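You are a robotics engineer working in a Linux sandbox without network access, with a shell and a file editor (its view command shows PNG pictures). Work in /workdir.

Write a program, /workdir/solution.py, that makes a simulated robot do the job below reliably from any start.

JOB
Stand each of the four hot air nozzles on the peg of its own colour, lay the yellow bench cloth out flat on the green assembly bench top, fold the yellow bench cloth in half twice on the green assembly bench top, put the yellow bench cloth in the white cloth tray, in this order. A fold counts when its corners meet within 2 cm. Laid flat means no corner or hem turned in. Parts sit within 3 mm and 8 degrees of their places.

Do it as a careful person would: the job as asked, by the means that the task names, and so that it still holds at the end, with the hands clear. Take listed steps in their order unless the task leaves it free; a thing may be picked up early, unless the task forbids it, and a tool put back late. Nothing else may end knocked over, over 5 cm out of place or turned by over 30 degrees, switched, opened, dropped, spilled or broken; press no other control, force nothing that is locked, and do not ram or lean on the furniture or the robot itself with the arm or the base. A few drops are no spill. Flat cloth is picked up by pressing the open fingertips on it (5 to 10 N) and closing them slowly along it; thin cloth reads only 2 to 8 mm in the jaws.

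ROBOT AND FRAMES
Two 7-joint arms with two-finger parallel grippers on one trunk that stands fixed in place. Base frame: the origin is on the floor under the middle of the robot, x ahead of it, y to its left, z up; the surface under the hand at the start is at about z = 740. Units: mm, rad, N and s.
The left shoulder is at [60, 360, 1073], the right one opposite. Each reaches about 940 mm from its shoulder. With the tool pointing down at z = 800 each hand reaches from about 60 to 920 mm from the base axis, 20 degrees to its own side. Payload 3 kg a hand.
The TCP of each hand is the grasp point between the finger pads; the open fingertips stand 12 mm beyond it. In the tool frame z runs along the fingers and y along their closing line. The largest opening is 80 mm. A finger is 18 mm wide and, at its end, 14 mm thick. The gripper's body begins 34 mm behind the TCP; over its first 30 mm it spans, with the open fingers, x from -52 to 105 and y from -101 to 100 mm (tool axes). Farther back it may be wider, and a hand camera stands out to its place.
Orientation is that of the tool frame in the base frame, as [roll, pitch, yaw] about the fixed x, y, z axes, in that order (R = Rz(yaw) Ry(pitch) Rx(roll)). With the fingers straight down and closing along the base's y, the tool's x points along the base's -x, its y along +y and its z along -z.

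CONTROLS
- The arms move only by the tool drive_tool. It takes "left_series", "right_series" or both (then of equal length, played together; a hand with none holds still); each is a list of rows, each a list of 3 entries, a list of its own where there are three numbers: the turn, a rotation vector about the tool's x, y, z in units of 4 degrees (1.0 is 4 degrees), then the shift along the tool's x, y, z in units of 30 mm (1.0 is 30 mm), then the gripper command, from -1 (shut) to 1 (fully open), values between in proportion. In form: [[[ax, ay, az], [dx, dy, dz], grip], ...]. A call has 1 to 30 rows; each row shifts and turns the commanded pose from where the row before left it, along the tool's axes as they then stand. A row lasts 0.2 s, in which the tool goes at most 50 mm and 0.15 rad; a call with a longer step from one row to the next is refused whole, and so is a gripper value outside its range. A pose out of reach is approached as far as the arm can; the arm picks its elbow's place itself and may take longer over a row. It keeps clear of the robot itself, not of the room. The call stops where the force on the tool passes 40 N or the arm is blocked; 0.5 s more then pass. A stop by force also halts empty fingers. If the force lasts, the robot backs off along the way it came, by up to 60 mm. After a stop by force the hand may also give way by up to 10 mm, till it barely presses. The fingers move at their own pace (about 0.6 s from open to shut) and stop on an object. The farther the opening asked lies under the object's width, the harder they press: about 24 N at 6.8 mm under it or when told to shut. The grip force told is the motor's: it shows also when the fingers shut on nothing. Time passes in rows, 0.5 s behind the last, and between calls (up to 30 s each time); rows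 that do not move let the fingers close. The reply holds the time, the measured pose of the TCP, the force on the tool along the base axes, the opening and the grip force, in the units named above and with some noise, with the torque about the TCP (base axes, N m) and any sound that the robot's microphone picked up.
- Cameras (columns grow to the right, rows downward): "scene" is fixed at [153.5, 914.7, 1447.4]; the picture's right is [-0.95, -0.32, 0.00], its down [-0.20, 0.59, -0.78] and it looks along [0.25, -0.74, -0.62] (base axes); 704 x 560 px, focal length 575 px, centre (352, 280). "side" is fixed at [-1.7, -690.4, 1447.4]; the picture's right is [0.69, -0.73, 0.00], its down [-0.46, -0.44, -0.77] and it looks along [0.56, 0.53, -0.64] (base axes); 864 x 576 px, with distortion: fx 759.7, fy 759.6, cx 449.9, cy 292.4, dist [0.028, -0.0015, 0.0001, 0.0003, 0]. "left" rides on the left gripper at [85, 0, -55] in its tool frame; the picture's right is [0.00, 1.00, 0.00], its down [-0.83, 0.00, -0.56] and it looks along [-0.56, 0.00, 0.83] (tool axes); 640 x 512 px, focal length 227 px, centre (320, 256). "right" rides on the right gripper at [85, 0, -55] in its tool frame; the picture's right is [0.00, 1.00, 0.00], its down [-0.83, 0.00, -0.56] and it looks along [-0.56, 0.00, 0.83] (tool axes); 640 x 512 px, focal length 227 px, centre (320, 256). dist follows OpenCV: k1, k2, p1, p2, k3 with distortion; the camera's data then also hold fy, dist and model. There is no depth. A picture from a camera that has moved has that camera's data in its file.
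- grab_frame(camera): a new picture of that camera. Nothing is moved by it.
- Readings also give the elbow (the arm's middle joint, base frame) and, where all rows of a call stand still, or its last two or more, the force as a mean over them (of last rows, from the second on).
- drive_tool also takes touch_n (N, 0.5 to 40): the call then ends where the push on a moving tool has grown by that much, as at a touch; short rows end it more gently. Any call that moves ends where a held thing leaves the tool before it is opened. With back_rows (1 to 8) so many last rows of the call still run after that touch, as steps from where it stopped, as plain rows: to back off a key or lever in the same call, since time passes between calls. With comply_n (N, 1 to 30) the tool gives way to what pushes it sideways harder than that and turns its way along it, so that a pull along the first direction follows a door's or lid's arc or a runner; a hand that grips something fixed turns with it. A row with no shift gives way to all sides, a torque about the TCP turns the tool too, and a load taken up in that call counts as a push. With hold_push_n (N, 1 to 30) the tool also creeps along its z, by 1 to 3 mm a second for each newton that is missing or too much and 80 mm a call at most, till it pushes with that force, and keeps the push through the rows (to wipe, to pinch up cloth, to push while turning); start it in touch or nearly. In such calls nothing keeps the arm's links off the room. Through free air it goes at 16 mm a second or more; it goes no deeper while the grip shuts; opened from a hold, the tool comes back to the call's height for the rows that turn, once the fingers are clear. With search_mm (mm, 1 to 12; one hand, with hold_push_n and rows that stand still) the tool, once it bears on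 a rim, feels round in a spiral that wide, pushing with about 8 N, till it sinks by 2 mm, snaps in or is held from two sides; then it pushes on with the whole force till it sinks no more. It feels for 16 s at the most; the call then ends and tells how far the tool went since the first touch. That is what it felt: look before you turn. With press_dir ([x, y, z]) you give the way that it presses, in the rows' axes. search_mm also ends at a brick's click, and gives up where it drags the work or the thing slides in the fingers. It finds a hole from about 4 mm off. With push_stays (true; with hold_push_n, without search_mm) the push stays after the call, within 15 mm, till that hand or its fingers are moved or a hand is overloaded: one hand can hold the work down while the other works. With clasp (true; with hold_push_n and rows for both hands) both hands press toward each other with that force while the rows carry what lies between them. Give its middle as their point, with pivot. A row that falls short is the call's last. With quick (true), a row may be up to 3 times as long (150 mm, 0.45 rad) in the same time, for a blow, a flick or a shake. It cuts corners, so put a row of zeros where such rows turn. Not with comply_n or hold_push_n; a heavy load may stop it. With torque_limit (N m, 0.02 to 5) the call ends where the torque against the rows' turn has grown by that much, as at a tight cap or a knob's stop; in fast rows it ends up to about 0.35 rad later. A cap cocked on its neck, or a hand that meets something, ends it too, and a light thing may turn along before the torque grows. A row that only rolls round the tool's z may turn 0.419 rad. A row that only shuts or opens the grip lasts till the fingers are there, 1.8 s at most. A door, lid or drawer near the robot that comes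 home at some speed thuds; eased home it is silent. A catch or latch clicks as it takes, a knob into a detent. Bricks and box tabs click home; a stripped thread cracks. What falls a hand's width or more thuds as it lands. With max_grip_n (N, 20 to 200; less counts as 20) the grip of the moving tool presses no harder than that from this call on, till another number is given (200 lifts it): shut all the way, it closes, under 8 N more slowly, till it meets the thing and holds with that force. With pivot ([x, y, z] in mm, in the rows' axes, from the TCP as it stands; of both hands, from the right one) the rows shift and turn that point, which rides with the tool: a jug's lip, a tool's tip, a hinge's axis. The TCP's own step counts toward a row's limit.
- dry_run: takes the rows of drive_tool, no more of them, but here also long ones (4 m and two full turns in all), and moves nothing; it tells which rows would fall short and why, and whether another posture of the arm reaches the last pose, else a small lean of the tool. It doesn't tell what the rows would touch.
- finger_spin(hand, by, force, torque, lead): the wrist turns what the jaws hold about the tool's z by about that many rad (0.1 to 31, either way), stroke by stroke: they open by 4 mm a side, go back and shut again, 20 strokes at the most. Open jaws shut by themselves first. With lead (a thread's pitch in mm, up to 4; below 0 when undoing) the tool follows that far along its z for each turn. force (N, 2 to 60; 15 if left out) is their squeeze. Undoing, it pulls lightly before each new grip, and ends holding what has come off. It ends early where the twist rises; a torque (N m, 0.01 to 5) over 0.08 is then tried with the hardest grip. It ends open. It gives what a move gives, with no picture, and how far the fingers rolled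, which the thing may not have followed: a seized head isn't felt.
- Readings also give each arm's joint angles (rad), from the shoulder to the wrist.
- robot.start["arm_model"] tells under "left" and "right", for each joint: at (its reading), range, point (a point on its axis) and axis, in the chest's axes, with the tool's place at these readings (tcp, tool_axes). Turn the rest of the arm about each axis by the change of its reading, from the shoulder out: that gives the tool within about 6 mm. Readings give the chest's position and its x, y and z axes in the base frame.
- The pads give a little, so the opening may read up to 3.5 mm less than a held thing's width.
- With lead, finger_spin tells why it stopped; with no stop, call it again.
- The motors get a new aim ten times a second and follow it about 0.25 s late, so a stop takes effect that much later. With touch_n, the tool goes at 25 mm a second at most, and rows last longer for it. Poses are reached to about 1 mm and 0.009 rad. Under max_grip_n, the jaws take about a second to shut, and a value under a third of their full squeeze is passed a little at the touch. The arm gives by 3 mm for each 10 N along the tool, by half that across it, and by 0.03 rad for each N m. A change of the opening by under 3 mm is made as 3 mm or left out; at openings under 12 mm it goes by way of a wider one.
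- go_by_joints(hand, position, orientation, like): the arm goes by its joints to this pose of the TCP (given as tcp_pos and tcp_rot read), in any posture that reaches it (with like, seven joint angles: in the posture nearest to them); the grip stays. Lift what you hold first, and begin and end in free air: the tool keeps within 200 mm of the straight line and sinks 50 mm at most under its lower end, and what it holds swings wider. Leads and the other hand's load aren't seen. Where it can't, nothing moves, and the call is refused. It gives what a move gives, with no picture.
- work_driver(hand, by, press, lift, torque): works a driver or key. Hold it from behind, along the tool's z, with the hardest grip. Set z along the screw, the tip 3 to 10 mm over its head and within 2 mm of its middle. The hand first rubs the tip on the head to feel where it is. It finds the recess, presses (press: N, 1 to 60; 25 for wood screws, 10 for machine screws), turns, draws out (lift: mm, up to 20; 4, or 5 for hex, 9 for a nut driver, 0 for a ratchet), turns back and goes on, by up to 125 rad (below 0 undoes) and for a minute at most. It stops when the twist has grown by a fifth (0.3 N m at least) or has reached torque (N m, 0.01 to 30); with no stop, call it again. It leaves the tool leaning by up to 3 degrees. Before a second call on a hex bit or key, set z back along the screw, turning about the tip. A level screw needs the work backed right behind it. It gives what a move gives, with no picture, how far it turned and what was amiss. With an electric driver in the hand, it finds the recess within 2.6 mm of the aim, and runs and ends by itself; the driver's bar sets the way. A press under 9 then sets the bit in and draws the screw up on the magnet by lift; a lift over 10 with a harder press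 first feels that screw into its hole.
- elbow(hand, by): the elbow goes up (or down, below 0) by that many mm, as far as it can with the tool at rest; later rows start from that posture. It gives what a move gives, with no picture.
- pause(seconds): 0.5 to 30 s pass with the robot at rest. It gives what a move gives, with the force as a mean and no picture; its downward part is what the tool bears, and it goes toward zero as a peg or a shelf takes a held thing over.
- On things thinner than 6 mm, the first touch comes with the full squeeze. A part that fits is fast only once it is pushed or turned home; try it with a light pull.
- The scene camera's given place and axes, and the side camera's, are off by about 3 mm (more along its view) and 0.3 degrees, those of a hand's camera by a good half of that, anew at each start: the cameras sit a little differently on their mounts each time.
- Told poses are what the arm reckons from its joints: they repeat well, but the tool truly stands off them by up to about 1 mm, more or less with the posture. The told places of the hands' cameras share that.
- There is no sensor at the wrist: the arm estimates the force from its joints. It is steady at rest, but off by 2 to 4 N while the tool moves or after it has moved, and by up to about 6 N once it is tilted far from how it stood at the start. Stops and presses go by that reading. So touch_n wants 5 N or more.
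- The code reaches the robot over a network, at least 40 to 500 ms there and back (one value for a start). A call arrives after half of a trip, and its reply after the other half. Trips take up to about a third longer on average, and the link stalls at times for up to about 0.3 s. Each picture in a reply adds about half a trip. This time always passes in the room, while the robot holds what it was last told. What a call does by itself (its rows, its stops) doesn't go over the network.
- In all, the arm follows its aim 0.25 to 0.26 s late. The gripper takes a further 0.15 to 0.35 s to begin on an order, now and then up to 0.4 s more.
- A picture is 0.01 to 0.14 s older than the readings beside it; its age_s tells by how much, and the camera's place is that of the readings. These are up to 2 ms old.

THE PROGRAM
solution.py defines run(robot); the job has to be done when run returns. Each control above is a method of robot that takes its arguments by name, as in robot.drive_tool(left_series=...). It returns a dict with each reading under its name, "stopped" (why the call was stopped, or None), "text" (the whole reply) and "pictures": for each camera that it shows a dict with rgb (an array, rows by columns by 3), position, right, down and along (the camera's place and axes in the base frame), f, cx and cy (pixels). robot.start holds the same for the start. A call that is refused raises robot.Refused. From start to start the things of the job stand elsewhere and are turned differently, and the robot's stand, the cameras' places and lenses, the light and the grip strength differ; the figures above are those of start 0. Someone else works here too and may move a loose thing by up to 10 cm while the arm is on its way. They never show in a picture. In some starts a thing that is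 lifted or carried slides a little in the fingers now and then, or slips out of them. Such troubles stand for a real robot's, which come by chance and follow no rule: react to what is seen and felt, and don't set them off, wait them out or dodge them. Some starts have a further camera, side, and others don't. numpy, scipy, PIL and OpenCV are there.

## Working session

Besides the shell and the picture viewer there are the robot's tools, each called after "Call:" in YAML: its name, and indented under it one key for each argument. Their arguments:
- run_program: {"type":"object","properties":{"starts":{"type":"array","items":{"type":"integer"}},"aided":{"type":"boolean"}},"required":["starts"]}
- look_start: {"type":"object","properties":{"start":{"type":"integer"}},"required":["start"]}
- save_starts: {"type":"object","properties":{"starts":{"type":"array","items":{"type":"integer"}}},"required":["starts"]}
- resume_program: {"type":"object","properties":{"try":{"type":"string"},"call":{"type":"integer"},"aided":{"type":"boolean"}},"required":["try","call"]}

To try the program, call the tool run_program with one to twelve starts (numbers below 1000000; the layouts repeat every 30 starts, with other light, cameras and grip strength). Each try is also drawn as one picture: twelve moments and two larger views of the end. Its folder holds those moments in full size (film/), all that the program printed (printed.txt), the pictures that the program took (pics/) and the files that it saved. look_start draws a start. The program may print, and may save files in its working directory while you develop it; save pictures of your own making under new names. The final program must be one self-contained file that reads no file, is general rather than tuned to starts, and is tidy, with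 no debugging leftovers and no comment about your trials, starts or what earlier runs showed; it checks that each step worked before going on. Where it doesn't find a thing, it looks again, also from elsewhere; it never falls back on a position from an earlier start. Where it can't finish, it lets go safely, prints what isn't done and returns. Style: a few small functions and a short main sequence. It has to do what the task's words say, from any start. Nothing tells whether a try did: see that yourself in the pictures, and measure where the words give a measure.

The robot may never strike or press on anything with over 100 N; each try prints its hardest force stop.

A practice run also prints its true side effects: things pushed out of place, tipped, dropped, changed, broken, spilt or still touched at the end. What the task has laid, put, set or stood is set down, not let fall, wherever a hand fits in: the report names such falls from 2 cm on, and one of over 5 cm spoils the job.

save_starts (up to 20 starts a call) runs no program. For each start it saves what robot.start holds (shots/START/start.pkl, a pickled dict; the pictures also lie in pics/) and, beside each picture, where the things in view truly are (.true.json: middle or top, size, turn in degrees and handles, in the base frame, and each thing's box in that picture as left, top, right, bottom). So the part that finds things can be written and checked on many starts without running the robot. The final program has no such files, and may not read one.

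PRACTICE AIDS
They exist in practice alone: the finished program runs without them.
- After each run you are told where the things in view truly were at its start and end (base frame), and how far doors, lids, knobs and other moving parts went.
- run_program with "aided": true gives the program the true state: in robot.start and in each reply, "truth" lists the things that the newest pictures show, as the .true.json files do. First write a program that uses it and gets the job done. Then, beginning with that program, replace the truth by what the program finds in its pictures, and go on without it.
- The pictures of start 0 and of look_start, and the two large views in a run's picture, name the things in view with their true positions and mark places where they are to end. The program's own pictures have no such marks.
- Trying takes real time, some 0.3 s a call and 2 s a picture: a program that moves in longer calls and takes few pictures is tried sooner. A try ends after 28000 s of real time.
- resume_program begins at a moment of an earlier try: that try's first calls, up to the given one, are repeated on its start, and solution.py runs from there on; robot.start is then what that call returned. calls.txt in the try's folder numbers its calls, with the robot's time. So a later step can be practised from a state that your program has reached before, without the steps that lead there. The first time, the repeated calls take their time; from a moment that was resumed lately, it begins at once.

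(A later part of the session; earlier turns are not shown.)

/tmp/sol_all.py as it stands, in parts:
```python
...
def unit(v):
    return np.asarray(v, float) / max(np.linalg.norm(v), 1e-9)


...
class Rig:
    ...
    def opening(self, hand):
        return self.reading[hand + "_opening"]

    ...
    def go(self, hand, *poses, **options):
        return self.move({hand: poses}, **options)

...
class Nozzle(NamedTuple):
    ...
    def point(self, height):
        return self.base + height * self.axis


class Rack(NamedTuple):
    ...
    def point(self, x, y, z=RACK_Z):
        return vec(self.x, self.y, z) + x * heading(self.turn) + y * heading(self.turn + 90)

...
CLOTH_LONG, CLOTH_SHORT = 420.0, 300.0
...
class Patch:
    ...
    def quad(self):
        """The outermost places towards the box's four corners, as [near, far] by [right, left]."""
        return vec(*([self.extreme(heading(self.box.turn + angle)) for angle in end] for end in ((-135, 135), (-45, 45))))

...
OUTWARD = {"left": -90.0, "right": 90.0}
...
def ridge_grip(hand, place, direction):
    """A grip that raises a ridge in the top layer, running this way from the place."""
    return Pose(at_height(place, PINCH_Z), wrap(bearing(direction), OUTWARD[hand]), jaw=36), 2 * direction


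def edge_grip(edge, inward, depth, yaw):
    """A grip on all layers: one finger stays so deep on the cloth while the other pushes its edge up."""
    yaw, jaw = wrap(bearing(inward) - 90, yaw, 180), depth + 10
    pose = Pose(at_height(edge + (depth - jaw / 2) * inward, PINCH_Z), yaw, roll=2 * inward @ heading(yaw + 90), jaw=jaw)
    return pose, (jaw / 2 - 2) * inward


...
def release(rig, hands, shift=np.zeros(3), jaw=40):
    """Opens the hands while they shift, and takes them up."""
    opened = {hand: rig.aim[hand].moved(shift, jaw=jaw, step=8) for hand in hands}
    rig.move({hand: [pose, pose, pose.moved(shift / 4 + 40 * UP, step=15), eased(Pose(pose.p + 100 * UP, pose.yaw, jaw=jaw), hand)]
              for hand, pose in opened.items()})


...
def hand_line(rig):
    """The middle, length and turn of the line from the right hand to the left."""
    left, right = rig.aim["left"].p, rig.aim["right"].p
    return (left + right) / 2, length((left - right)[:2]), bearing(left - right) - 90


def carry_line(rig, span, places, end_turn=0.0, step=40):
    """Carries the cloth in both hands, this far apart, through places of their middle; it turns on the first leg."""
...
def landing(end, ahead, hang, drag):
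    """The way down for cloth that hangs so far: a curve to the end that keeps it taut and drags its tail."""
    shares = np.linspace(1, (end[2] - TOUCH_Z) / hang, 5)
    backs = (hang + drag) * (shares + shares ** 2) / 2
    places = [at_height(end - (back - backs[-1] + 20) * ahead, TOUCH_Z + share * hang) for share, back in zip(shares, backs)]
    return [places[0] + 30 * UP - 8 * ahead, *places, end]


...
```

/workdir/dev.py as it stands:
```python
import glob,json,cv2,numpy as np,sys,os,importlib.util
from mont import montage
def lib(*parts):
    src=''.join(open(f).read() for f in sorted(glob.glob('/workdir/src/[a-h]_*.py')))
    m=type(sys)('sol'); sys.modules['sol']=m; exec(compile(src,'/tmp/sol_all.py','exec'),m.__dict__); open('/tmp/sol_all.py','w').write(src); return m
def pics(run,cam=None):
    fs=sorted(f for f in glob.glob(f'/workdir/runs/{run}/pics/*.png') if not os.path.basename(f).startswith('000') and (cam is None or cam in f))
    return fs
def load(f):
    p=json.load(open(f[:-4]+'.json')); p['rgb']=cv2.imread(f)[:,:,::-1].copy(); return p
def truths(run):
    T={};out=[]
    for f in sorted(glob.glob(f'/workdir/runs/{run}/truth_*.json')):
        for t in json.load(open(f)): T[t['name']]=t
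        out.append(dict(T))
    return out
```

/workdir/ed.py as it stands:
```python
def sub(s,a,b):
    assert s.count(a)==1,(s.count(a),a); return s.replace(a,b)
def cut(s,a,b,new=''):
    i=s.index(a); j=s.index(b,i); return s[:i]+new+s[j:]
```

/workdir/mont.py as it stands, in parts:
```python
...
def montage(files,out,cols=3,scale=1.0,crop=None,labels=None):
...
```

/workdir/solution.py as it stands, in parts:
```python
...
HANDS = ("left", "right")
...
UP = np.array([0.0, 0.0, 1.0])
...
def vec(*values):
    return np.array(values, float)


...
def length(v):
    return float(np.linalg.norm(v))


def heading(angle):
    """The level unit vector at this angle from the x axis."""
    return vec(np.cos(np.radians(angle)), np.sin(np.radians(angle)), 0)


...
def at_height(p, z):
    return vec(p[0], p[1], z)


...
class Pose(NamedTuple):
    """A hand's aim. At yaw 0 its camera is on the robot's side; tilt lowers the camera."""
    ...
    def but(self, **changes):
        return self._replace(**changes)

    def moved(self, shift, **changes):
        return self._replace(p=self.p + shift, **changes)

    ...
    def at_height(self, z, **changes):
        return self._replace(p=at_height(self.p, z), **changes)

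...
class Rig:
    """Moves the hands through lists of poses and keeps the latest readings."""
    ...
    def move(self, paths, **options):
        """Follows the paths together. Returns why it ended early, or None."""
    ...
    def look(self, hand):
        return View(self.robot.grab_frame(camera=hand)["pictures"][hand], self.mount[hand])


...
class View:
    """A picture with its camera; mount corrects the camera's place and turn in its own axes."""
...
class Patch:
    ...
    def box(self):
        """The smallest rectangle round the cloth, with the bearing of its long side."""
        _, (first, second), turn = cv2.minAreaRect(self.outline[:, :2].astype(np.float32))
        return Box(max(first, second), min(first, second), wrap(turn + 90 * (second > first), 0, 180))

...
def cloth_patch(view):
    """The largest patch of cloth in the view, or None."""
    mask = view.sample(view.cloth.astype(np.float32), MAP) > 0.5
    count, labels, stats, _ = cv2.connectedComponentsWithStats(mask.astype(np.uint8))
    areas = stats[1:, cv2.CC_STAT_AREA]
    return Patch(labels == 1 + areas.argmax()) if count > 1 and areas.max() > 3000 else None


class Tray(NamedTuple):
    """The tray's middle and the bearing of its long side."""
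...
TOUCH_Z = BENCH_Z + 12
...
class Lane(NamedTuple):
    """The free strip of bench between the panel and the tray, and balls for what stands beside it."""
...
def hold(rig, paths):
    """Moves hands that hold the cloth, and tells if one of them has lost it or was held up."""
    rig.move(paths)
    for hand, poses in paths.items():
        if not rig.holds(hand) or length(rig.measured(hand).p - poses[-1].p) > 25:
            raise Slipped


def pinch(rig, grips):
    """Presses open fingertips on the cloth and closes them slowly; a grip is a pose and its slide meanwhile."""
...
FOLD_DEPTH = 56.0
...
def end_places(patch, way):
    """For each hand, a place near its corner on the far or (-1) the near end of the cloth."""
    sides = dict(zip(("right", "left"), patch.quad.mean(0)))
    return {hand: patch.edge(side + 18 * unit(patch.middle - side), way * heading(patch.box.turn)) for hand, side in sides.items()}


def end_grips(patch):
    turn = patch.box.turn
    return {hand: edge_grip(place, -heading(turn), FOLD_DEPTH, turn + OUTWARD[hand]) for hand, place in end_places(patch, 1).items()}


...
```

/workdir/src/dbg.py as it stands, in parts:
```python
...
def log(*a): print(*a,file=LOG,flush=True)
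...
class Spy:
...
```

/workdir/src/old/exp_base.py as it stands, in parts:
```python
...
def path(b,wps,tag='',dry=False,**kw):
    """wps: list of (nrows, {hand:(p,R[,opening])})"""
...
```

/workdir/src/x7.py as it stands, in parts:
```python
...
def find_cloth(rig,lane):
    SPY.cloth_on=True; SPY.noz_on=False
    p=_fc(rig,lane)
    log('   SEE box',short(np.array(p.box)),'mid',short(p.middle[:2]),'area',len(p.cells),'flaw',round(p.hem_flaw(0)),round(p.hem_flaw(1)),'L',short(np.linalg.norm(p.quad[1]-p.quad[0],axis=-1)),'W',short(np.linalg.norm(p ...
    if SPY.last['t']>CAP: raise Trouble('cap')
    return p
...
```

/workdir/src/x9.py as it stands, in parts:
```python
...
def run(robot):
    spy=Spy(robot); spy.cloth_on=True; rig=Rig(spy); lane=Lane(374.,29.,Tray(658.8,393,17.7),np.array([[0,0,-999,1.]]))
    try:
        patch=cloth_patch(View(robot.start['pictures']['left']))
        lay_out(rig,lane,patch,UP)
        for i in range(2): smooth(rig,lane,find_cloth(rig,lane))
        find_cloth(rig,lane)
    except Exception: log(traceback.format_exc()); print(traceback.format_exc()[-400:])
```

View /workdir/view/a.png

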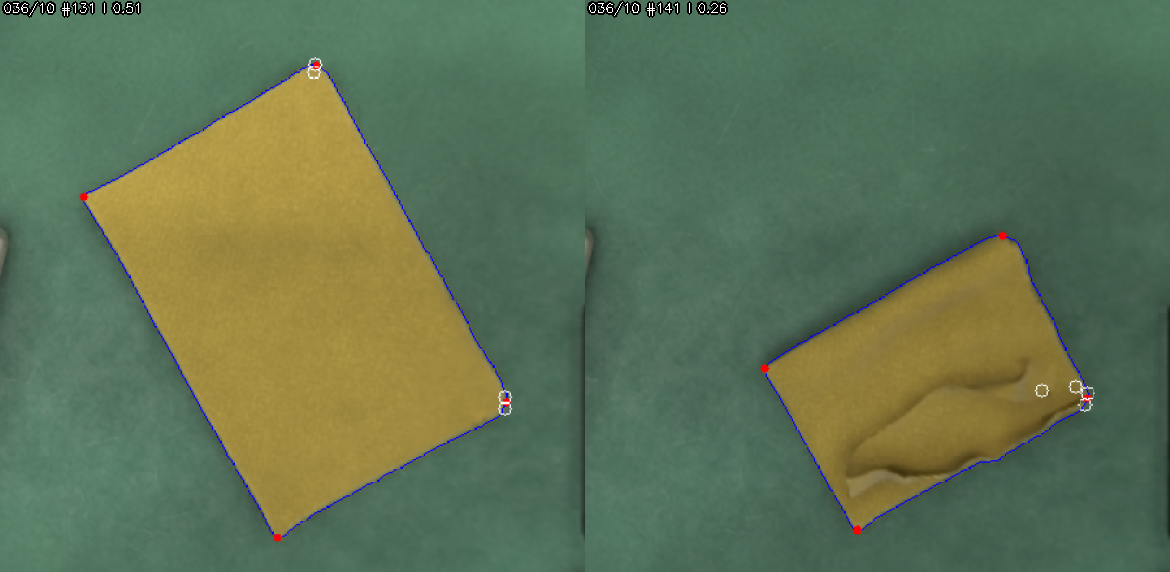

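```bash
cd /workdir && cat > src/x10.py <<'EOF'
LANE=Lane(350.,-75.2,Tray(469,276.1,-13.8),np.array([[0,0,-999,1.]]))
def corners(tag,turn):
    c=np.array(SPY.truth['yellow bench cloth']['own_corners']); d=c[:,None]-c
    s=f"{tag} meet {np.linalg.norm(d,axis=-1).max():.0f} {np.linalg.norm(d[...,:2],axis=-1).max():.0f} {((c-at_height(c[1],740))@vec(heading(turn),heading(turn+90),UP).T).round().astype(int).tolist()}"
    log('   NOTE',s); print(s)
def run(robot):
    spy=Spy(robot); spy.cloth_on=True; rig=Rig(spy); lane=LANE
    try:
        patch=cloth_patch(View(robot.start['pictures']['left']))
        turn=patch.box.turn
        def snap(tag):
            rig.look('right'); corners(tag,turn+180)
        grips=end_grips(patch)
        pinch(rig, grips); snap('pinched')
        ahead, goals = -heading(patch.box.turn), end_places(patch, -1)
        paths, pats = {}, {}
        for hand, goal in goals.items():
            start, end = rig.aim[hand].but(roll=0, step=30), at_height(goal - (FOLD_DEPTH + 6) * ahead, 764)
            centre, half = at_height((start.p + end) / 2, TOUCH_Z + 4), at_height(end - start.p, 0) / 2
            arc = [centre - half * np.cos(angle) + 0.9 * length(half) * np.sin(angle) * UP for angle in np.radians(range(40, 170, 30))]
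            paths[hand] = [start.but(p=place) for place in (*arc, end)]
            pat = Pose(at_height(goal - 14 * ahead, TOUCH_Z + 1), start.yaw, jaw=0, step=8)
            pats[hand] = [pat.at_height(810, step=20), pat.at_height(780, step=15), pat, pat.at_height(790), pat.at_height(870, step=45)]
        hold(rig, {h:p[:3] for h,p in paths.items()}); snap('top')
        hold(rig, {h:p[3:] for h,p in paths.items()}); snap('end')
        opened = {hand: rig.aim[hand].moved(38*ahead, jaw=80, step=8) for hand in HANDS}
        rig.move({h:[p,p] for h,p in opened.items()}); snap('opened')
        rig.move({h:[p.moved(9*ahead+40*UP,step=15)] for h,p in opened.items()}); snap('up')
        rig.move(pats); snap('patted')
        find_cloth(rig,lane)
    except Exception: log(traceback.format_exc()); print(traceback.format_exc()[-400:])
EOF
cat > mk5.sh <<'EOF'
#!/bin/sh
cd /workdir; cat src/[a-h]_*.py src/dbg.py src/x7.py src/$1.py > solution.py; echo "$2" >> solution.py; python3 -m py_compile solution.py; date
EOF
chmod +x mk5.sh; ./mk5.sh x10
```

```text
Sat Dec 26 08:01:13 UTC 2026
```

Call:
resume_program:
  try: "036_start10"
  call: 131
  aided: true

```text
start 10: the program ran to its end; ended at 337 s after 18 calls; force stops 3, the hardest at 40 N; side effects: none; picture: runs/038_start10/film.png
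truly, at the start (base frame, mm): fine nozzle middle [294.0, -461.0, 752.0], turned 77.0 degrees; small nozzle middle [391.0, -372.0, 769.0], turned -23.0 degrees; medium nozzle middle [292.0, -423.0, 751.0], turned 76.0 degrees; wide nozzle middle [294.0, -312.0, 752.0], turned -87.0 degrees; yellow bench cloth middle [445.0, -10.0, 760.0], its own corners [[499.0, 23.0, 741.0], [549.0, -42.0, 751.0], [413.0, -92.0, 741.0], [452.0, 122.0, 743.0]], 18% lying open; green assembly bench top top [600.0, -40.0, 740.0], turned -90.0 degrees; white cloth tray top [469.0, 277.0, 744.0], turned 76.0 degrees; nozzle rack middle [485.0, -400.0, 760.0], turned -90.0 degrees; nozzle panel middle [435.0, -400.0, 744.0], turned -90.0 degrees; cloth tray middle [469.0, 277.0, 755.0], turned -104.0 degrees
truly, at the end (base frame, mm): fine nozzle middle [294.0, -461.0, 752.0], turned 77.0 degrees; small nozzle middle [391.0, -372.0, 769.0], turned -23.0 degrees; medium nozzle middle [292.0, -423.0, 751.0], turned 76.0 degrees; wide nozzle middle [294.0, -312.0, 752.0], turned -87.0 degrees; yellow bench cloth middle [466.0, -117.0, 745.0], its own corners [[440.0, -232.0, 754.0], [464.0, -237.0, 741.0], [454.0, -235.0, 741.0], [472.0, -200.0, 766.0]], 27% lying open; green assembly bench top top [600.0, -40.0, 740.0], turned -90.0 degrees; white cloth tray top [469.0, 277.0, 744.0], turned 76.0 degrees; nozzle rack middle [485.0, -400.0, 760.0], turned -90.0 degrees; nozzle panel middle [435.0, -400.0, 744.0], turned -90.0 degrees
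pinched meet 241 240 [[-229, -2, 30], [0, 0, 1], [9, -4, 1], [-230, -21, 29]]
top meet 158 128 [[-118, -2, 95], [0, 0, 1], [9, -4, 1], [-117, -21, 93]]
end meet 53 51 [[-39, -1, 19], [0, 0, 1], [9, -4, 1], [-39, -20, 17]]
opened meet 48 45 [[15, -13, 22], [0, 0, 1], [8, -6, 1], [-27, -27, 26]]
up meet 48 44 [[15, -13, 22], [0, 0, 1], [8, -6, 1], [-26, -28, 26]]
patted meet 47 45 [[18, -16, 14], [0, 0, 1], [8, -7, 1], [-25, -28, 26]]
```

```bash
cd /workdir && ls runs/038_start10/pics | tail; cat mont.py; cat > cz.py <<'EOF'
# python3 cz.py RUN COLS [x0,y0,x1,y1] [scale]: crops of the hand pictures
from dev import *
run=sys.argv[1]; cols=int(sys.argv[2]); box=eval(sys.argv[3]) if len(sys.argv)>3 else (140,150,500,440); sc=float(sys.argv[4]) if len(sys.argv)>4 else 1.3
fs=pics(run); n=int(os.environ.get('N',99)); fs=fs[-n:]
I=[cv2.resize(cv2.imread(f)[box[1]:box[3],box[0]:box[2]],None,fx=sc,fy=sc,interpolation=cv2.INTER_CUBIC) for f in fs]
montage(I,'view/a.png',cols,labels=[os.path.basename(f) for f in fs]); print(len(I))
EOF
N=7 python3 cz.py 038_start10 3
```

```text
176_right.json
176_right.png
178_right.json
178_right.png
180_right.json
180_right.png
182_right.json
182_right.png
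185_left.json
185_left.png
import sys,cv2,numpy as np
def montage(files,out,cols=3,scale=1.0,crop=None,labels=None):
    ims=[]
    for i,f in enumerate(files):
        im=cv2.imread(f) if isinstance(f,str) else f
        if crop: im=im[crop[1]:crop[3],crop[0]:crop[2]]
        if scale!=1: im=cv2.resize(im,None,fx=scale,fy=scale,interpolation=cv2.INTER_AREA if scale<1 else cv2.INTER_CUBIC)
        im=im.copy()
        lab=labels[i] if labels else (f[-28:] if isinstance(f,str) else str(i))
        cv2.putText(im,lab,(3,12),cv2.FONT_HERSHEY_SIMPLEX,0.42,(0,0,0),3);cv2.putText(im,lab,(3,12),cv2.FONT_HERSHEY_SIMPLEX,0.42,(255,255,255),1)
        ims.append(im)
    h=max(i.shape[0] for i in ims);w=max(i.shape[1] for i in ims)
    rows=(len(ims)+cols-1)//cols
    M=np.zeros((rows*h,cols*w,3),np.uint8)
    for k,im in enumerate(ims):
        M[k//cols*h:k//cols*h+im.shape[0],k%cols*w:k%cols*w+im.shape[1]]=im
    cv2.imwrite(out,M)
if __name__=='__main__':
    montage(sys.argv[4:],sys.argv[1],int(sys.argv[2]),float(sys.argv[3]))
7
```

View /workdir/view/a.png

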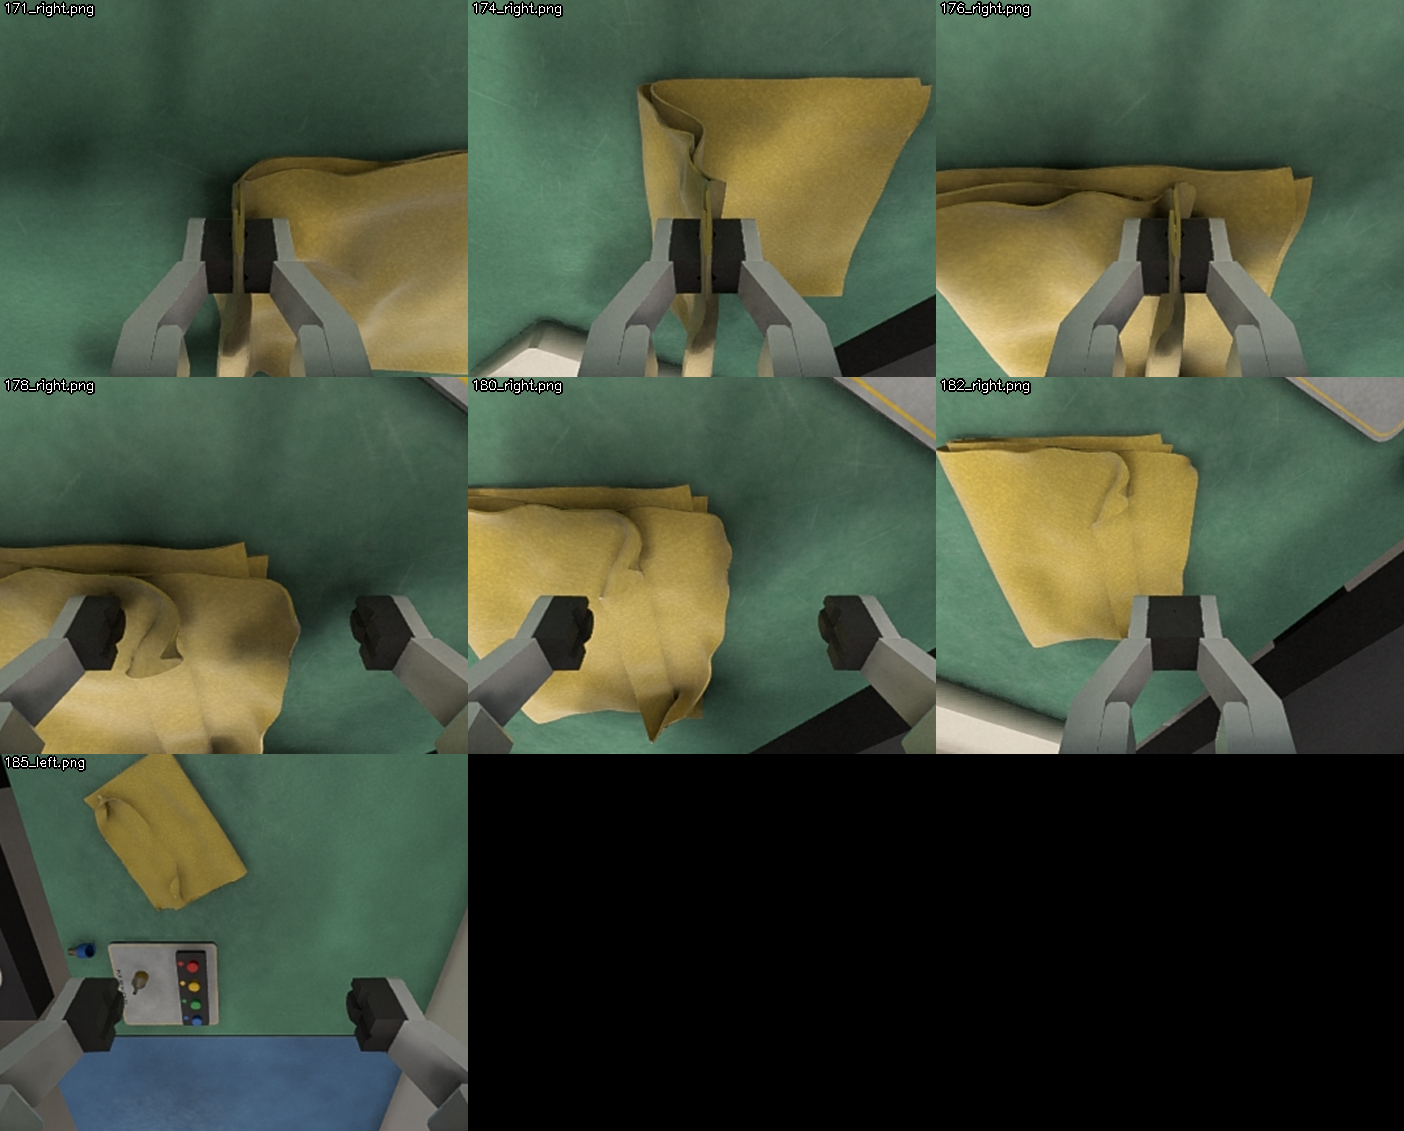

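```bash
cd /workdir && cat > src/x11.py <<'EOF'
LANE=Lane(350.,-75.2,Tray(469,276.1,-13.8),np.array([[0,0,-999,1.]]))
def corners(tag,turn):
    c=np.array(SPY.truth['yellow bench cloth']['own_corners']); d=c[:,None]-c
    s=f"{tag} meet {np.linalg.norm(d,axis=-1).max():.0f} {np.linalg.norm(d[...,:2],axis=-1).max():.0f} {((c-at_height(c[1],740))@vec(heading(turn),heading(turn+90),UP).T).round().astype(int).tolist()}"
    log('   NOTE',s); print(s)
def trial(rig,hand,grip,slide,z):
    rig.go(hand,grip.at_height(830),grip.at_height(775)); rig.go(hand,grip.at_height(z,step=5)); f=rig.reading[hand+'_force'][2]; zz=rig.reading[hand+'_tcp_pos'][2]
    g=grip.at_height(z); jaws=[*np.linspace(grip.jaw,13,7)[1:],0,0]
    r=rig.go(hand,*[g.moved(slide*(1-j/grip.jaw),jaw=j) for j in jaws])
    if r: rig.go(hand,*[rig.aim[hand].moved(-2*UP)]*2)
    o=rig.opening(hand); rig.go(hand,rig.aim[hand].moved(25*UP,step=13)); rig.look(hand)
    print(f'jaw {grip.jaw} tilt {grip.tilt} z {z}->{zz} F {f} stop {bool(r)} open {o} {rig.opening(hand)}')
    rig.go(hand,g.but(jaw=0,step=10).at_height(756)); rig.go(hand,*[g.but(jaw=j) for j in np.linspace(14,grip.jaw,4)],g.at_height(800))
def run(robot):
    spy=Spy(robot); spy.cloth_on=True; rig=Rig(spy); lane=LANE
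    try:
        patch=cloth_patch(View(robot.start['pictures']['left']))
        turn=patch.box.turn; out=heading(turn-90)
        for along,inset,jaw,tilt,z in TESTS:
            edge=patch.edge(patch.middle+along*heading(turn),out)
            trial(rig,'right',Pose(at_height(edge-inset*out,z),turn+90,tilt,jaw=jaw),0*UP,z)
    except Exception: log(traceback.format_exc()); print(traceback.format_exc()[-400:])
EOF
./mk5.sh x11 "TESTS=[(0,4,40,0,746),(80,4,60,0,750.5),(-80,2,40,10,751)]"
```

```text
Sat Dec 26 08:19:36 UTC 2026
```

Call:
resume_program:
  try: "036_start10"
  call: 131
  aided: true

```text
start 10: the program ran to its end; ended at 356 s after 22 calls; force stops 2, the hardest at 40 N; side effects: none; picture: runs/039_start10/film.png
truly, at the start (base frame, mm): fine nozzle middle [294.0, -461.0, 752.0], turned 77.0 degrees; small nozzle middle [391.0, -372.0, 769.0], turned -23.0 degrees; medium nozzle middle [292.0, -423.0, 751.0], turned 76.0 degrees; wide nozzle middle [294.0, -312.0, 752.0], turned -87.0 degrees; yellow bench cloth middle [445.0, -10.0, 760.0], its own corners [[499.0, 23.0, 741.0], [549.0, -42.0, 751.0], [413.0, -92.0, 741.0], [452.0, 122.0, 743.0]], 18% lying open; green assembly bench top top [600.0, -40.0, 740.0], turned -90.0 degrees; white cloth tray top [469.0, 277.0, 744.0], turned 76.0 degrees; nozzle rack middle [485.0, -400.0, 760.0], turned -90.0 degrees; nozzle panel middle [435.0, -400.0, 744.0], turned -90.0 degrees; cloth tray middle [469.0, 277.0, 755.0], turned -104.0 degrees
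truly, at the end (base frame, mm): fine nozzle middle [294.0, -461.0, 752.0], turned 77.0 degrees; small nozzle middle [391.0, -372.0, 769.0], turned -23.0 degrees; medium nozzle middle [292.0, -423.0, 751.0], turned 76.0 degrees; wide nozzle middle [294.0, -312.0, 752.0], turned -87.0 degrees; yellow bench cloth middle [539.0, -87.0, 744.0], its own corners [[706.0, -112.0, 741.0], [486.0, -248.0, 741.0], [464.0, -238.0, 741.0], [700.0, -101.0, 741.0]], 49% lying open; green assembly bench top top [600.0, -40.0, 740.0], turned -90.0 degrees; white cloth tray top [469.0, 277.0, 744.0], turned 76.0 degrees; nozzle rack middle [485.0, -400.0, 760.0], turned -90.0 degrees; nozzle panel middle [435.0, -400.0, 744.0], turned -90.0 degrees
jaw 40 tilt 0 z 746->754.6 F 22.0 stop False open 5.3 2.0
jaw 60 tilt 0 z 750.5->754.8 F 11.9 stop False open 4.0 3.7
jaw 40 tilt 10 z 751->755.9 F 6.0 stop True open 1.8 1.8
```

```bash
cd /workdir && N=3 python3 cz.py 039_start10 3
```

```text
3
```

View /workdir/view/a.png

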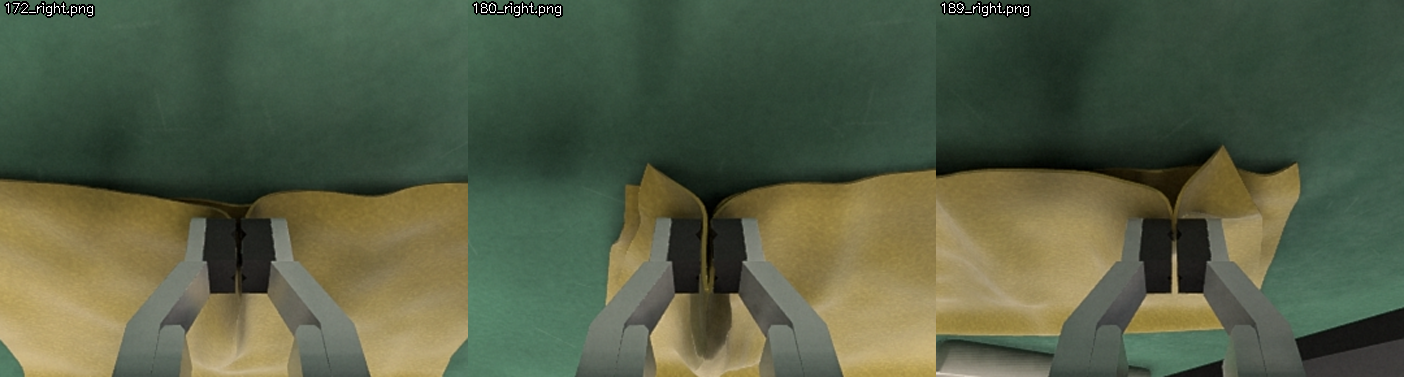

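```bash
cd /workdir && cat > src/x12.py <<'EOF'
LANE=Lane(350.,-75.2,Tray(469,276.1,-13.8),np.array([[0,0,-999,1.]]))
def corners(tag,turn):
    c=np.array(SPY.truth['yellow bench cloth']['own_corners']); d=c[:,None]-c
    s=f"{tag} meet {np.linalg.norm(d,axis=-1).max():.0f} {np.linalg.norm(d[...,:2],axis=-1).max():.0f} {((c-at_height(c[1],740))@vec(heading(turn),heading(turn+90),UP).T).round().astype(int).tolist()}"
    log('   NOTE',s); print(s)
def run(robot):
    spy=Spy(robot); spy.cloth_on=True; rig=Rig(spy); lane=LANE
    try:
        patch=cloth_patch(View(robot.start['pictures']['left']))
        right,left=patch.quad.mean(0); across=unit(left-right)
        grips={}
        for hand,way in (("left", across), ("right", -across)):
            g,s=ridge_grip(hand, patch.edge((left + right) / 2, way) - INSET[hand] * way, -way)
            grips[hand]=g.but(jaw=JAW[hand]),s
        pinch(rig,grips); print('open',rig.opening('left'),rig.opening('right')); rig.look('right')
        middle, span, turn = hand_line(rig)
        places = landing(lane.point(300, 0, 766), heading(0), CLOTH_SHORT / 2 - JAW['right']/2+10, 45)
        carry_line(rig, span + 2, [at_height(middle, places[0][2])], turn, 30); rig.look('right'); corners('hung',turn)
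        carry_line(rig, span + 2, places, 0, 30); rig.look('right'); corners('laid',0); print('open',rig.opening('left'),rig.opening('right'))
        release(rig, HANDS, 8 * heading(0)); rig.look('right'); corners('free',0)
        p=find_cloth(rig,lane); print(p.box)
    except Exception: log(traceback.format_exc()); print(traceback.format_exc()[-400:])
EOF
./mk5.sh x12 "INSET=dict(left=8,right=6); JAW=dict(left=64,right=64)"
```

```text
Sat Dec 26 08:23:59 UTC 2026
```

Call:
resume_program:
  try: "036_start10"
  call: 131
  aided: true

```text
start 10: the program ran to its end; ended at 336 s after 16 calls; force stops 0; side effects: none; picture: runs/040_start10/film.png
truly, at the start (base frame, mm): fine nozzle middle [294.0, -461.0, 752.0], turned 77.0 degrees; small nozzle middle [391.0, -372.0, 769.0], turned -23.0 degrees; medium nozzle middle [292.0, -423.0, 751.0], turned 76.0 degrees; wide nozzle middle [294.0, -312.0, 752.0], turned -87.0 degrees; yellow bench cloth middle [445.0, -10.0, 760.0], its own corners [[499.0, 23.0, 741.0], [549.0, -42.0, 751.0], [413.0, -92.0, 741.0], [452.0, 122.0, 743.0]], 18% lying open; green assembly bench top top [600.0, -40.0, 740.0], turned -90.0 degrees; white cloth tray top [469.0, 277.0, 744.0], turned 76.0 degrees; nozzle rack middle [485.0, -400.0, 760.0], turned -90.0 degrees; nozzle panel middle [435.0, -400.0, 744.0], turned -90.0 degrees; cloth tray middle [469.0, 277.0, 755.0], turned -104.0 degrees
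truly, at the end (base frame, mm): fine nozzle middle [294.0, -461.0, 752.0], turned 77.0 degrees; small nozzle middle [391.0, -372.0, 769.0], turned -23.0 degrees; medium nozzle middle [292.0, -423.0, 751.0], turned 76.0 degrees; wide nozzle middle [294.0, -312.0, 752.0], turned -87.0 degrees; yellow bench cloth middle [587.0, -54.0, 748.0], its own corners [[523.0, -157.0, 748.0], [534.0, -167.0, 741.0], [495.0, -96.0, 744.0], [537.0, -91.0, 741.0]], 29% lying open; green assembly bench top top [600.0, -40.0, 740.0], turned -90.0 degrees; white cloth tray top [469.0, 277.0, 744.0], turned 76.0 degrees; nozzle rack middle [485.0, -400.0, 760.0], turned -90.0 degrees; nozzle panel middle [435.0, -400.0, 744.0], turned -90.0 degrees
open 3.7 9.9
hung meet 54 45 [[18, 1, 24], [0, 0, 43], [-13, 33, 2], [5, 34, 1]]
laid meet 81 80 [[-11, 11, 8], [0, 0, 1], [-36, 72, 5], [5, 77, 1]]
open 3.7 9.9
free meet 81 81 [[-11, 10, 8], [0, 0, 1], [-39, 71, 4], [3, 76, 1]]
Box(long=243.19448852539062, short=200.4468994140625, turn=86.5216064453125)
```

```bash
cd /workdir && N=5 python3 cz.py 040_start10 3 140,100,500,440 1.2
```

```text
5
```

View /workdir/view/a.png

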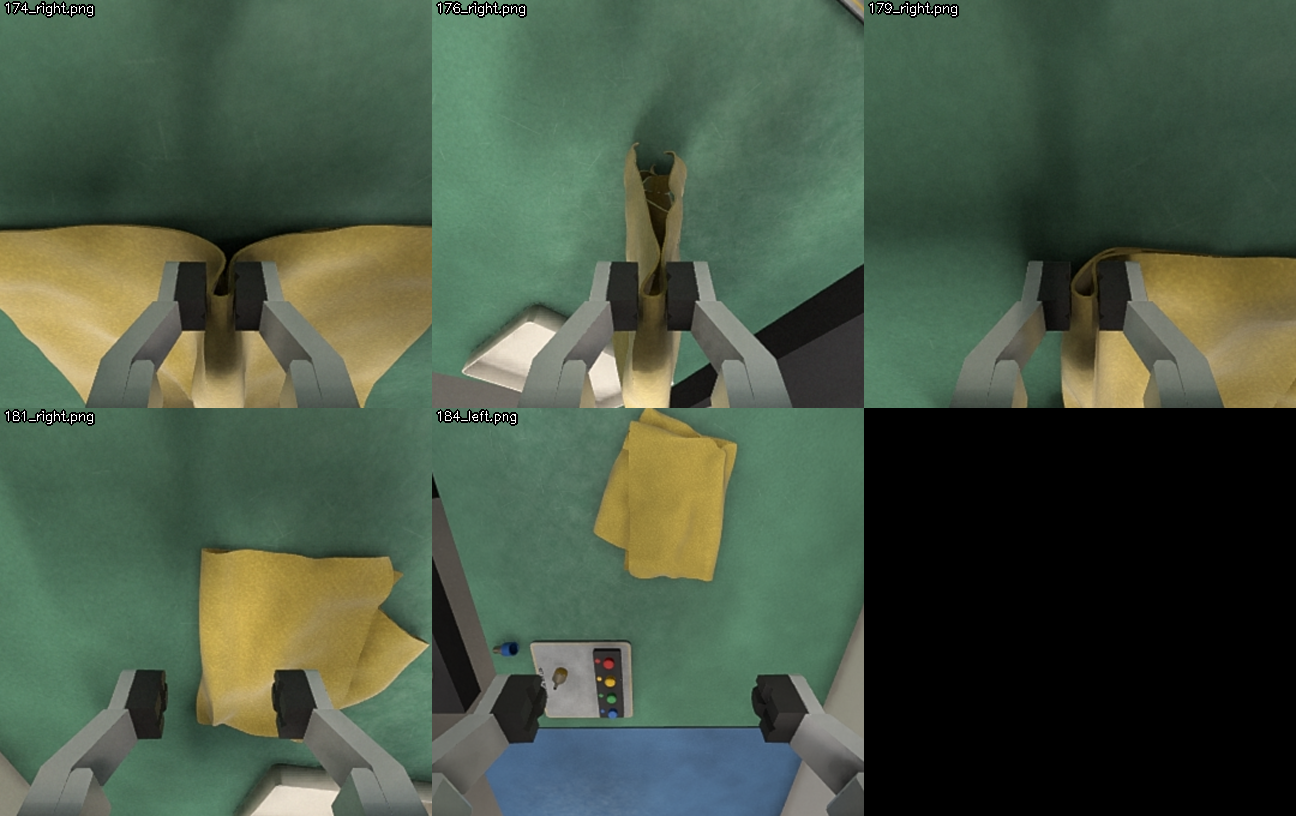

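```bash
cd /workdir && grep -E '#[1-6] ' runs/040_start10/log.txt | sed 's/ q\[[^]]*\]//g' | cut -c1-200; python3 - <<'EOF'
from ed import *
s=open('/workdir/src/x12.py').read()
s=sub(s,"""        middle, span, turn = hand_line(rig)
""","""        for i in range(2):
            if 3<rig.opening('right')<5.5: break
            a=dict(rig.aim)
            rig.move({h:[a[h].at_height(751,step=10)] for h in HANDS})
            g=rig.aim['right']; wide=20 if rig.opening('right')>5 else JAW['right']
            rig.go('right',*[g.but(jaw=j) for j in np.linspace(14,wide,3)],*[g.but(jaw=j) for j in np.linspace(wide,13,5)],g,g)
            rig.move({h:[a[h].but(step=13)] for h in HANDS}); print('again',rig.opening('right'),rig.reading['right_grip_force']); rig.look('right')
        middle, span, turn = hand_line(rig)
""")
open('/workdir/src/x12.py','w').write(s)
EOF
./mk5.sh x12 "INSET=dict(left=8,right=8); JAW=dict(left=56,right=56)"
```

```text
[   7] #1 t=312.3 drive  |l [479.2, 4.8, 785.1] F[-0.1, 1.6, 1.2] o64.0 |r [576.7, -166.4, 783.7] F[-0.4, -0.3, 0.6] o64.0 
[  17] #2 t=314.7 drive TOUCH row 5 ( |l [479.4, 4.3, 754.7] F[0.2, 0.6, 4.9] o64.0 |r [576.9, -166.4, 755.4] F[-1.1, -0.4, -0.1] o64.0 
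[  23] #3 t=315.8 drive  |l [479.5, 4.2, 754.3] F[-1.1, 3.3, 12.9] o64.0 |r [578.0, -165.7, 754.5] F[-2.8, -2.7, 7.5] o63.8 
[  49] #4 t=319.5 drive LEFT-TOOL row 6 ( |l [480.8, 2.3, 754.5] F[-0.4, 0.9, 3.3] o13.9 |r [577.9, -163.5, 755.2] F[-0.6, 1.1, 2.0] o13.0 
[  63] #5 t=321.2 drive  |l [481.2, 2.3, 754.4] F[-1.8, 2.0, 7.3] o3.7 |r [578.1, -163.4, 754.9] F[-0.9, 0.6, 5.3] o10.1 
[  73] #6 t=322.3 drive  |l [480.7, 2.4, 776.7] F[-0.1, 0.0, 0.8] o3.7 |r [577.9, -163.7, 777.1] F[-0.7, 0.5, -0.9] o9.9 
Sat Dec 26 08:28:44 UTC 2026
```

Call:
resume_program:
  try: "036_start10"
  call: 131
  aided: true

```text
start 10: the program ran to its end; ended at 349 s after 22 calls; force stops 0; side effects: none; picture: runs/041_start10/film.png
truly, at the start (base frame, mm): fine nozzle middle [294.0, -461.0, 752.0], turned 77.0 degrees; small nozzle middle [391.0, -372.0, 769.0], turned -23.0 degrees; medium nozzle middle [292.0, -423.0, 751.0], turned 76.0 degrees; wide nozzle middle [294.0, -312.0, 752.0], turned -87.0 degrees; yellow bench cloth middle [445.0, -10.0, 760.0], its own corners [[499.0, 23.0, 741.0], [549.0, -42.0, 751.0], [413.0, -92.0, 741.0], [452.0, 122.0, 743.0]], 18% lying open; green assembly bench top top [600.0, -40.0, 740.0], turned -90.0 degrees; white cloth tray top [469.0, 277.0, 744.0], turned 76.0 degrees; nozzle rack middle [485.0, -400.0, 760.0], turned -90.0 degrees; nozzle panel middle [435.0, -400.0, 744.0], turned -90.0 degrees; cloth tray middle [469.0, 277.0, 755.0], turned -104.0 degrees
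truly, at the end (base frame, mm): fine nozzle middle [294.0, -461.0, 752.0], turned 77.0 degrees; small nozzle middle [391.0, -372.0, 769.0], turned -23.0 degrees; medium nozzle middle [292.0, -423.0, 751.0], turned 76.0 degrees; wide nozzle middle [294.0, -312.0, 752.0], turned -87.0 degrees; yellow bench cloth middle [576.0, -56.0, 749.0], its own corners [[520.0, -168.0, 750.0], [530.0, -182.0, 741.0], [479.0, -119.0, 743.0], [579.0, -53.0, 741.0]], 30% lying open; green assembly bench top top [600.0, -40.0, 740.0], turned -90.0 degrees; white cloth tray top [469.0, 277.0, 744.0], turned 76.0 degrees; nozzle rack middle [485.0, -400.0, 760.0], turned -90.0 degrees; nozzle panel middle [435.0, -400.0, 744.0], turned -90.0 degrees
open 2.4 9.7
again 10.1 36.4
again 9.9 40.5
hung meet 122 122 [[12, -2, 25], [0, 0, 46], [-41, 35, 1], [70, 85, 3]]
laid meet 138 138 [[-11, 13, 10], [0, 0, 1], [-50, 61, 4], [50, 129, 1]]
open 2.4 9.7
free meet 138 138 [[-10, 14, 10], [0, 0, 1], [-51, 63, 3], [49, 129, 1]]
Box(long=253.88235473632812, short=195.88233947753906, turn=87.06114196777344)
```

```bash
cd /workdir && N=6 python3 cz.py 041_start10 3 140,100,500,440 1.0
```

```text
6
```

View /workdir/view/a.png

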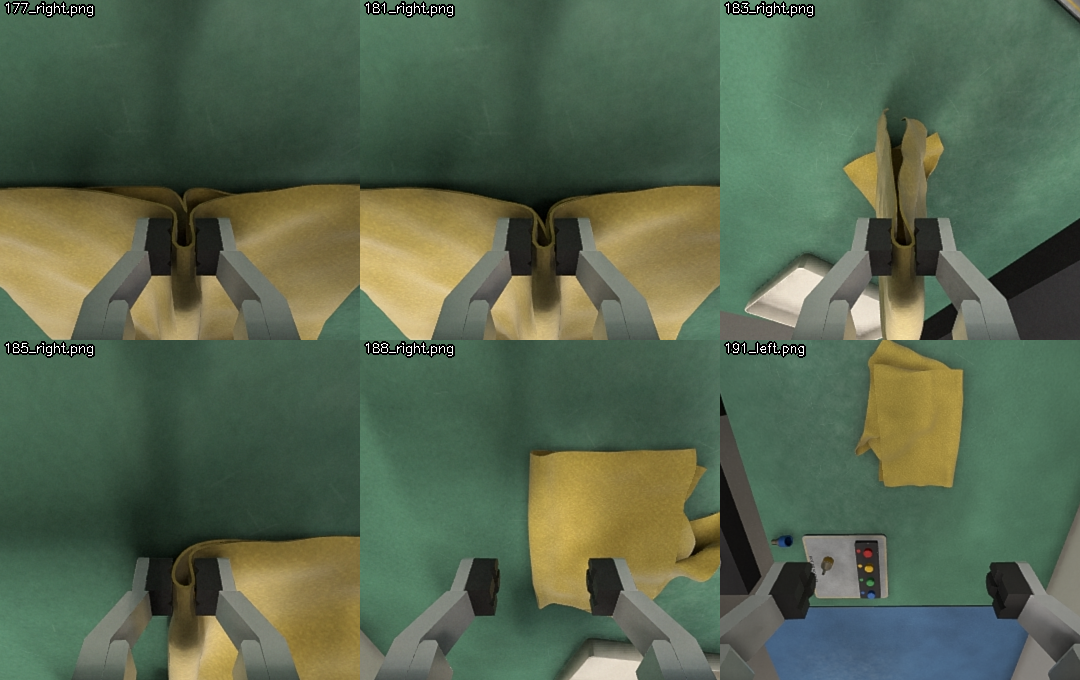

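```bash
cd /workdir && cat > src/x13.py <<'EOF'
LANE=Lane(350.,-75.2,Tray(469,276.1,-13.8),np.array([[0,0,-999,1.]]))
def corners(tag,turn):
    c=np.array(SPY.truth['yellow bench cloth']['own_corners']); d=c[:,None]-c
    s=f"{tag} meet {np.linalg.norm(d,axis=-1).max():.0f} {np.linalg.norm(d[...,:2],axis=-1).max():.0f} {((c-at_height(c[1],740))@vec(heading(turn),heading(turn+90),UP).T).round().astype(int).tolist()}"
    log('   NOTE',s); print(s)
def run(robot):
    spy=Spy(robot); spy.cloth_on=True; rig=Rig(spy); lane=LANE
    try:
        patch=cloth_patch(View(robot.start['pictures']['left']))
        turn=patch.box.turn
        sides = dict(zip(("right", "left"), patch.quad.mean(0)))
        grips={hand: edge_grip(patch.edge(side + INSET[hand] * unit(patch.middle - side), heading(turn)), -heading(turn), DEPTH, turn + OUTWARD[hand]) for hand, side in sides.items()}
        pinch(rig,grips); print('open',rig.opening('left'),rig.opening('right')); rig.look('right'); corners('pinched',turn)
        middle, span, turn = hand_line(rig)
        places = landing(lane.point(80, 0, 800), heading(180), CLOTH_SHORT - DEPTH, 55)
        carry_line(rig, span + 2, [at_height(middle-80*heading(turn), places[0][2])], turn, 35)
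        carry_line(rig, span + 2, places, 0, 35); tail=cloth_patch(rig.look('right')); corners('tail',0)
        middle=hand_line(rig)[0]
        ends={h: tail.edge(at_height(rig.aim[h].p,742)+vec(120,0,0),heading(0)) for h in HANDS}; print(ends, tail.quad[1].round())
        goal=at_height((ends['left']+ends['right'])/2-vec(DEPTH-EXTRA,0,0),764)
        carry_line(rig, span + 2, [middle+vec(40,0,30),(middle+goal)/2+vec(25,0,45),goal+vec(-15,0,20),goal], 0, 30); rig.look('right'); corners('laid',0)
        opened = {hand: rig.aim[hand].moved(vec(SHIFT,0,0), jaw=70, step=8) for hand in HANDS}
        rig.move({h:[p,p,p.moved(50*UP,step=15)] for h,p in opened.items()}); rig.look('right'); corners('free',0)
        release(rig,HANDS)
        p=find_cloth(rig,lane); print(p.box)
    except Exception: log(traceback.format_exc()); print(traceback.format_exc()[-400:])
EOF
./mk5.sh x13 "INSET=dict(left=12,right=30); DEPTH=56; EXTRA=4; SHIFT=33"
```

```text
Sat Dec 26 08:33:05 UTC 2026
```

Call:
resume_program:
  try: "036_start10"
  call: 131
  aided: true

```text
start 10: the program ran to its end; ended at 327 s after 8 calls; force stops 0; side effects: bench cloth is still touched; picture: runs/042_start10/film.png
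truly, at the start (base frame, mm): fine nozzle middle [294.0, -461.0, 752.0], turned 77.0 degrees; small nozzle middle [391.0, -372.0, 769.0], turned -23.0 degrees; medium nozzle middle [292.0, -423.0, 751.0], turned 76.0 degrees; wide nozzle middle [294.0, -312.0, 752.0], turned -87.0 degrees; yellow bench cloth middle [445.0, -10.0, 760.0], its own corners [[499.0, 23.0, 741.0], [549.0, -42.0, 751.0], [413.0, -92.0, 741.0], [452.0, 122.0, 743.0]], 18% lying open; green assembly bench top top [600.0, -40.0, 740.0], turned -90.0 degrees; white cloth tray top [469.0, 277.0, 744.0], turned 76.0 degrees; nozzle rack middle [485.0, -400.0, 760.0], turned -90.0 degrees; nozzle panel middle [435.0, -400.0, 744.0], turned -90.0 degrees; cloth tray middle [469.0, 277.0, 755.0], turned -104.0 degrees
truly, at the end (base frame, mm): fine nozzle middle [294.0, -461.0, 752.0], turned 77.0 degrees; small nozzle middle [391.0, -372.0, 769.0], turned -23.0 degrees; medium nozzle middle [292.0, -423.0, 751.0], turned 76.0 degrees; wide nozzle middle [294.0, -312.0, 752.0], turned -87.0 degrees; yellow bench cloth middle [526.0, -80.0, 756.0], its own corners [[433.0, -188.0, 802.0], [661.0, -176.0, 750.0], [678.0, -161.0, 750.0], [429.0, -171.0, 800.0]], 42% lying open; green assembly bench top top [600.0, -40.0, 740.0], turned -90.0 degrees; white cloth tray top [469.0, 277.0, 744.0], turned 76.0 degrees; nozzle panel middle [435.0, -400.0, 744.0], turned -90.0 degrees; nozzle rack middle [485.0, -400.0, 760.0], turned -90.0 degrees; cloth tray middle [469.0, 277.0, 755.0], turned -104.0 degrees; repair jig middle [745.0, 90.0, 556.0], turned -90.0 degrees
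open 4.2 3.3
pinched meet 244 241 [[230, 2, 36], [0, 0, 1], [-10, 5, 1], [231, 19, 36]]
tail meet 254 249 [[-228, -12, 62], [0, 0, 10], [17, 15, 10], [-232, 5, 60]]
solution.py:717: RuntimeWarning: Mean of empty slice.
  return start + (offsets[aside < 12] @ direction)[offsets[aside < 12] @ direction > 0].mean() * direction
  ret = ret.dtype.type(ret / rcount)
{'left': array([nan, nan, nan]), 'right': array([ 627.00821538, -157.36221427,  742.        ])} [[ 607. -179.  742.]
 [ 650. -126.  742.]]
in hold
    rig.move(paths)
    ~~~~~~~~^^^^^^^
  File "solution.py", line 156, in move
    track = self.track(paths)
  File "solution.py", line 149, in track
    count = max(map(rows_needed, starts, leg))
  File "solution.py", line 112, in rows_needed
    return int(np.ceil(max(length(end.p - start.p) / end.step, turn / min(7.5, end.step / 2), 1)))
ValueError: cannot convert float NaN to integer
```

```bash
cd /workdir && N=5 python3 cz.py 042_start10 3 80,100,560,440 1.0
```

```text
3
```

View /workdir/view/a.png

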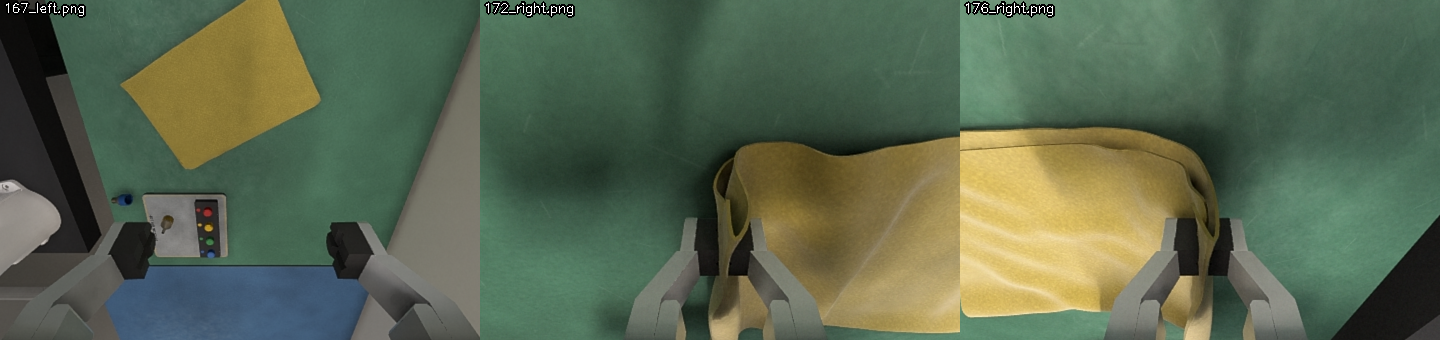

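```bash
cd /workdir && ./mk5.sh x12 "INSET=dict(left=8,right=8); JAW=dict(left=80,right=80)"
```

```text
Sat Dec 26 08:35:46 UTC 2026
```

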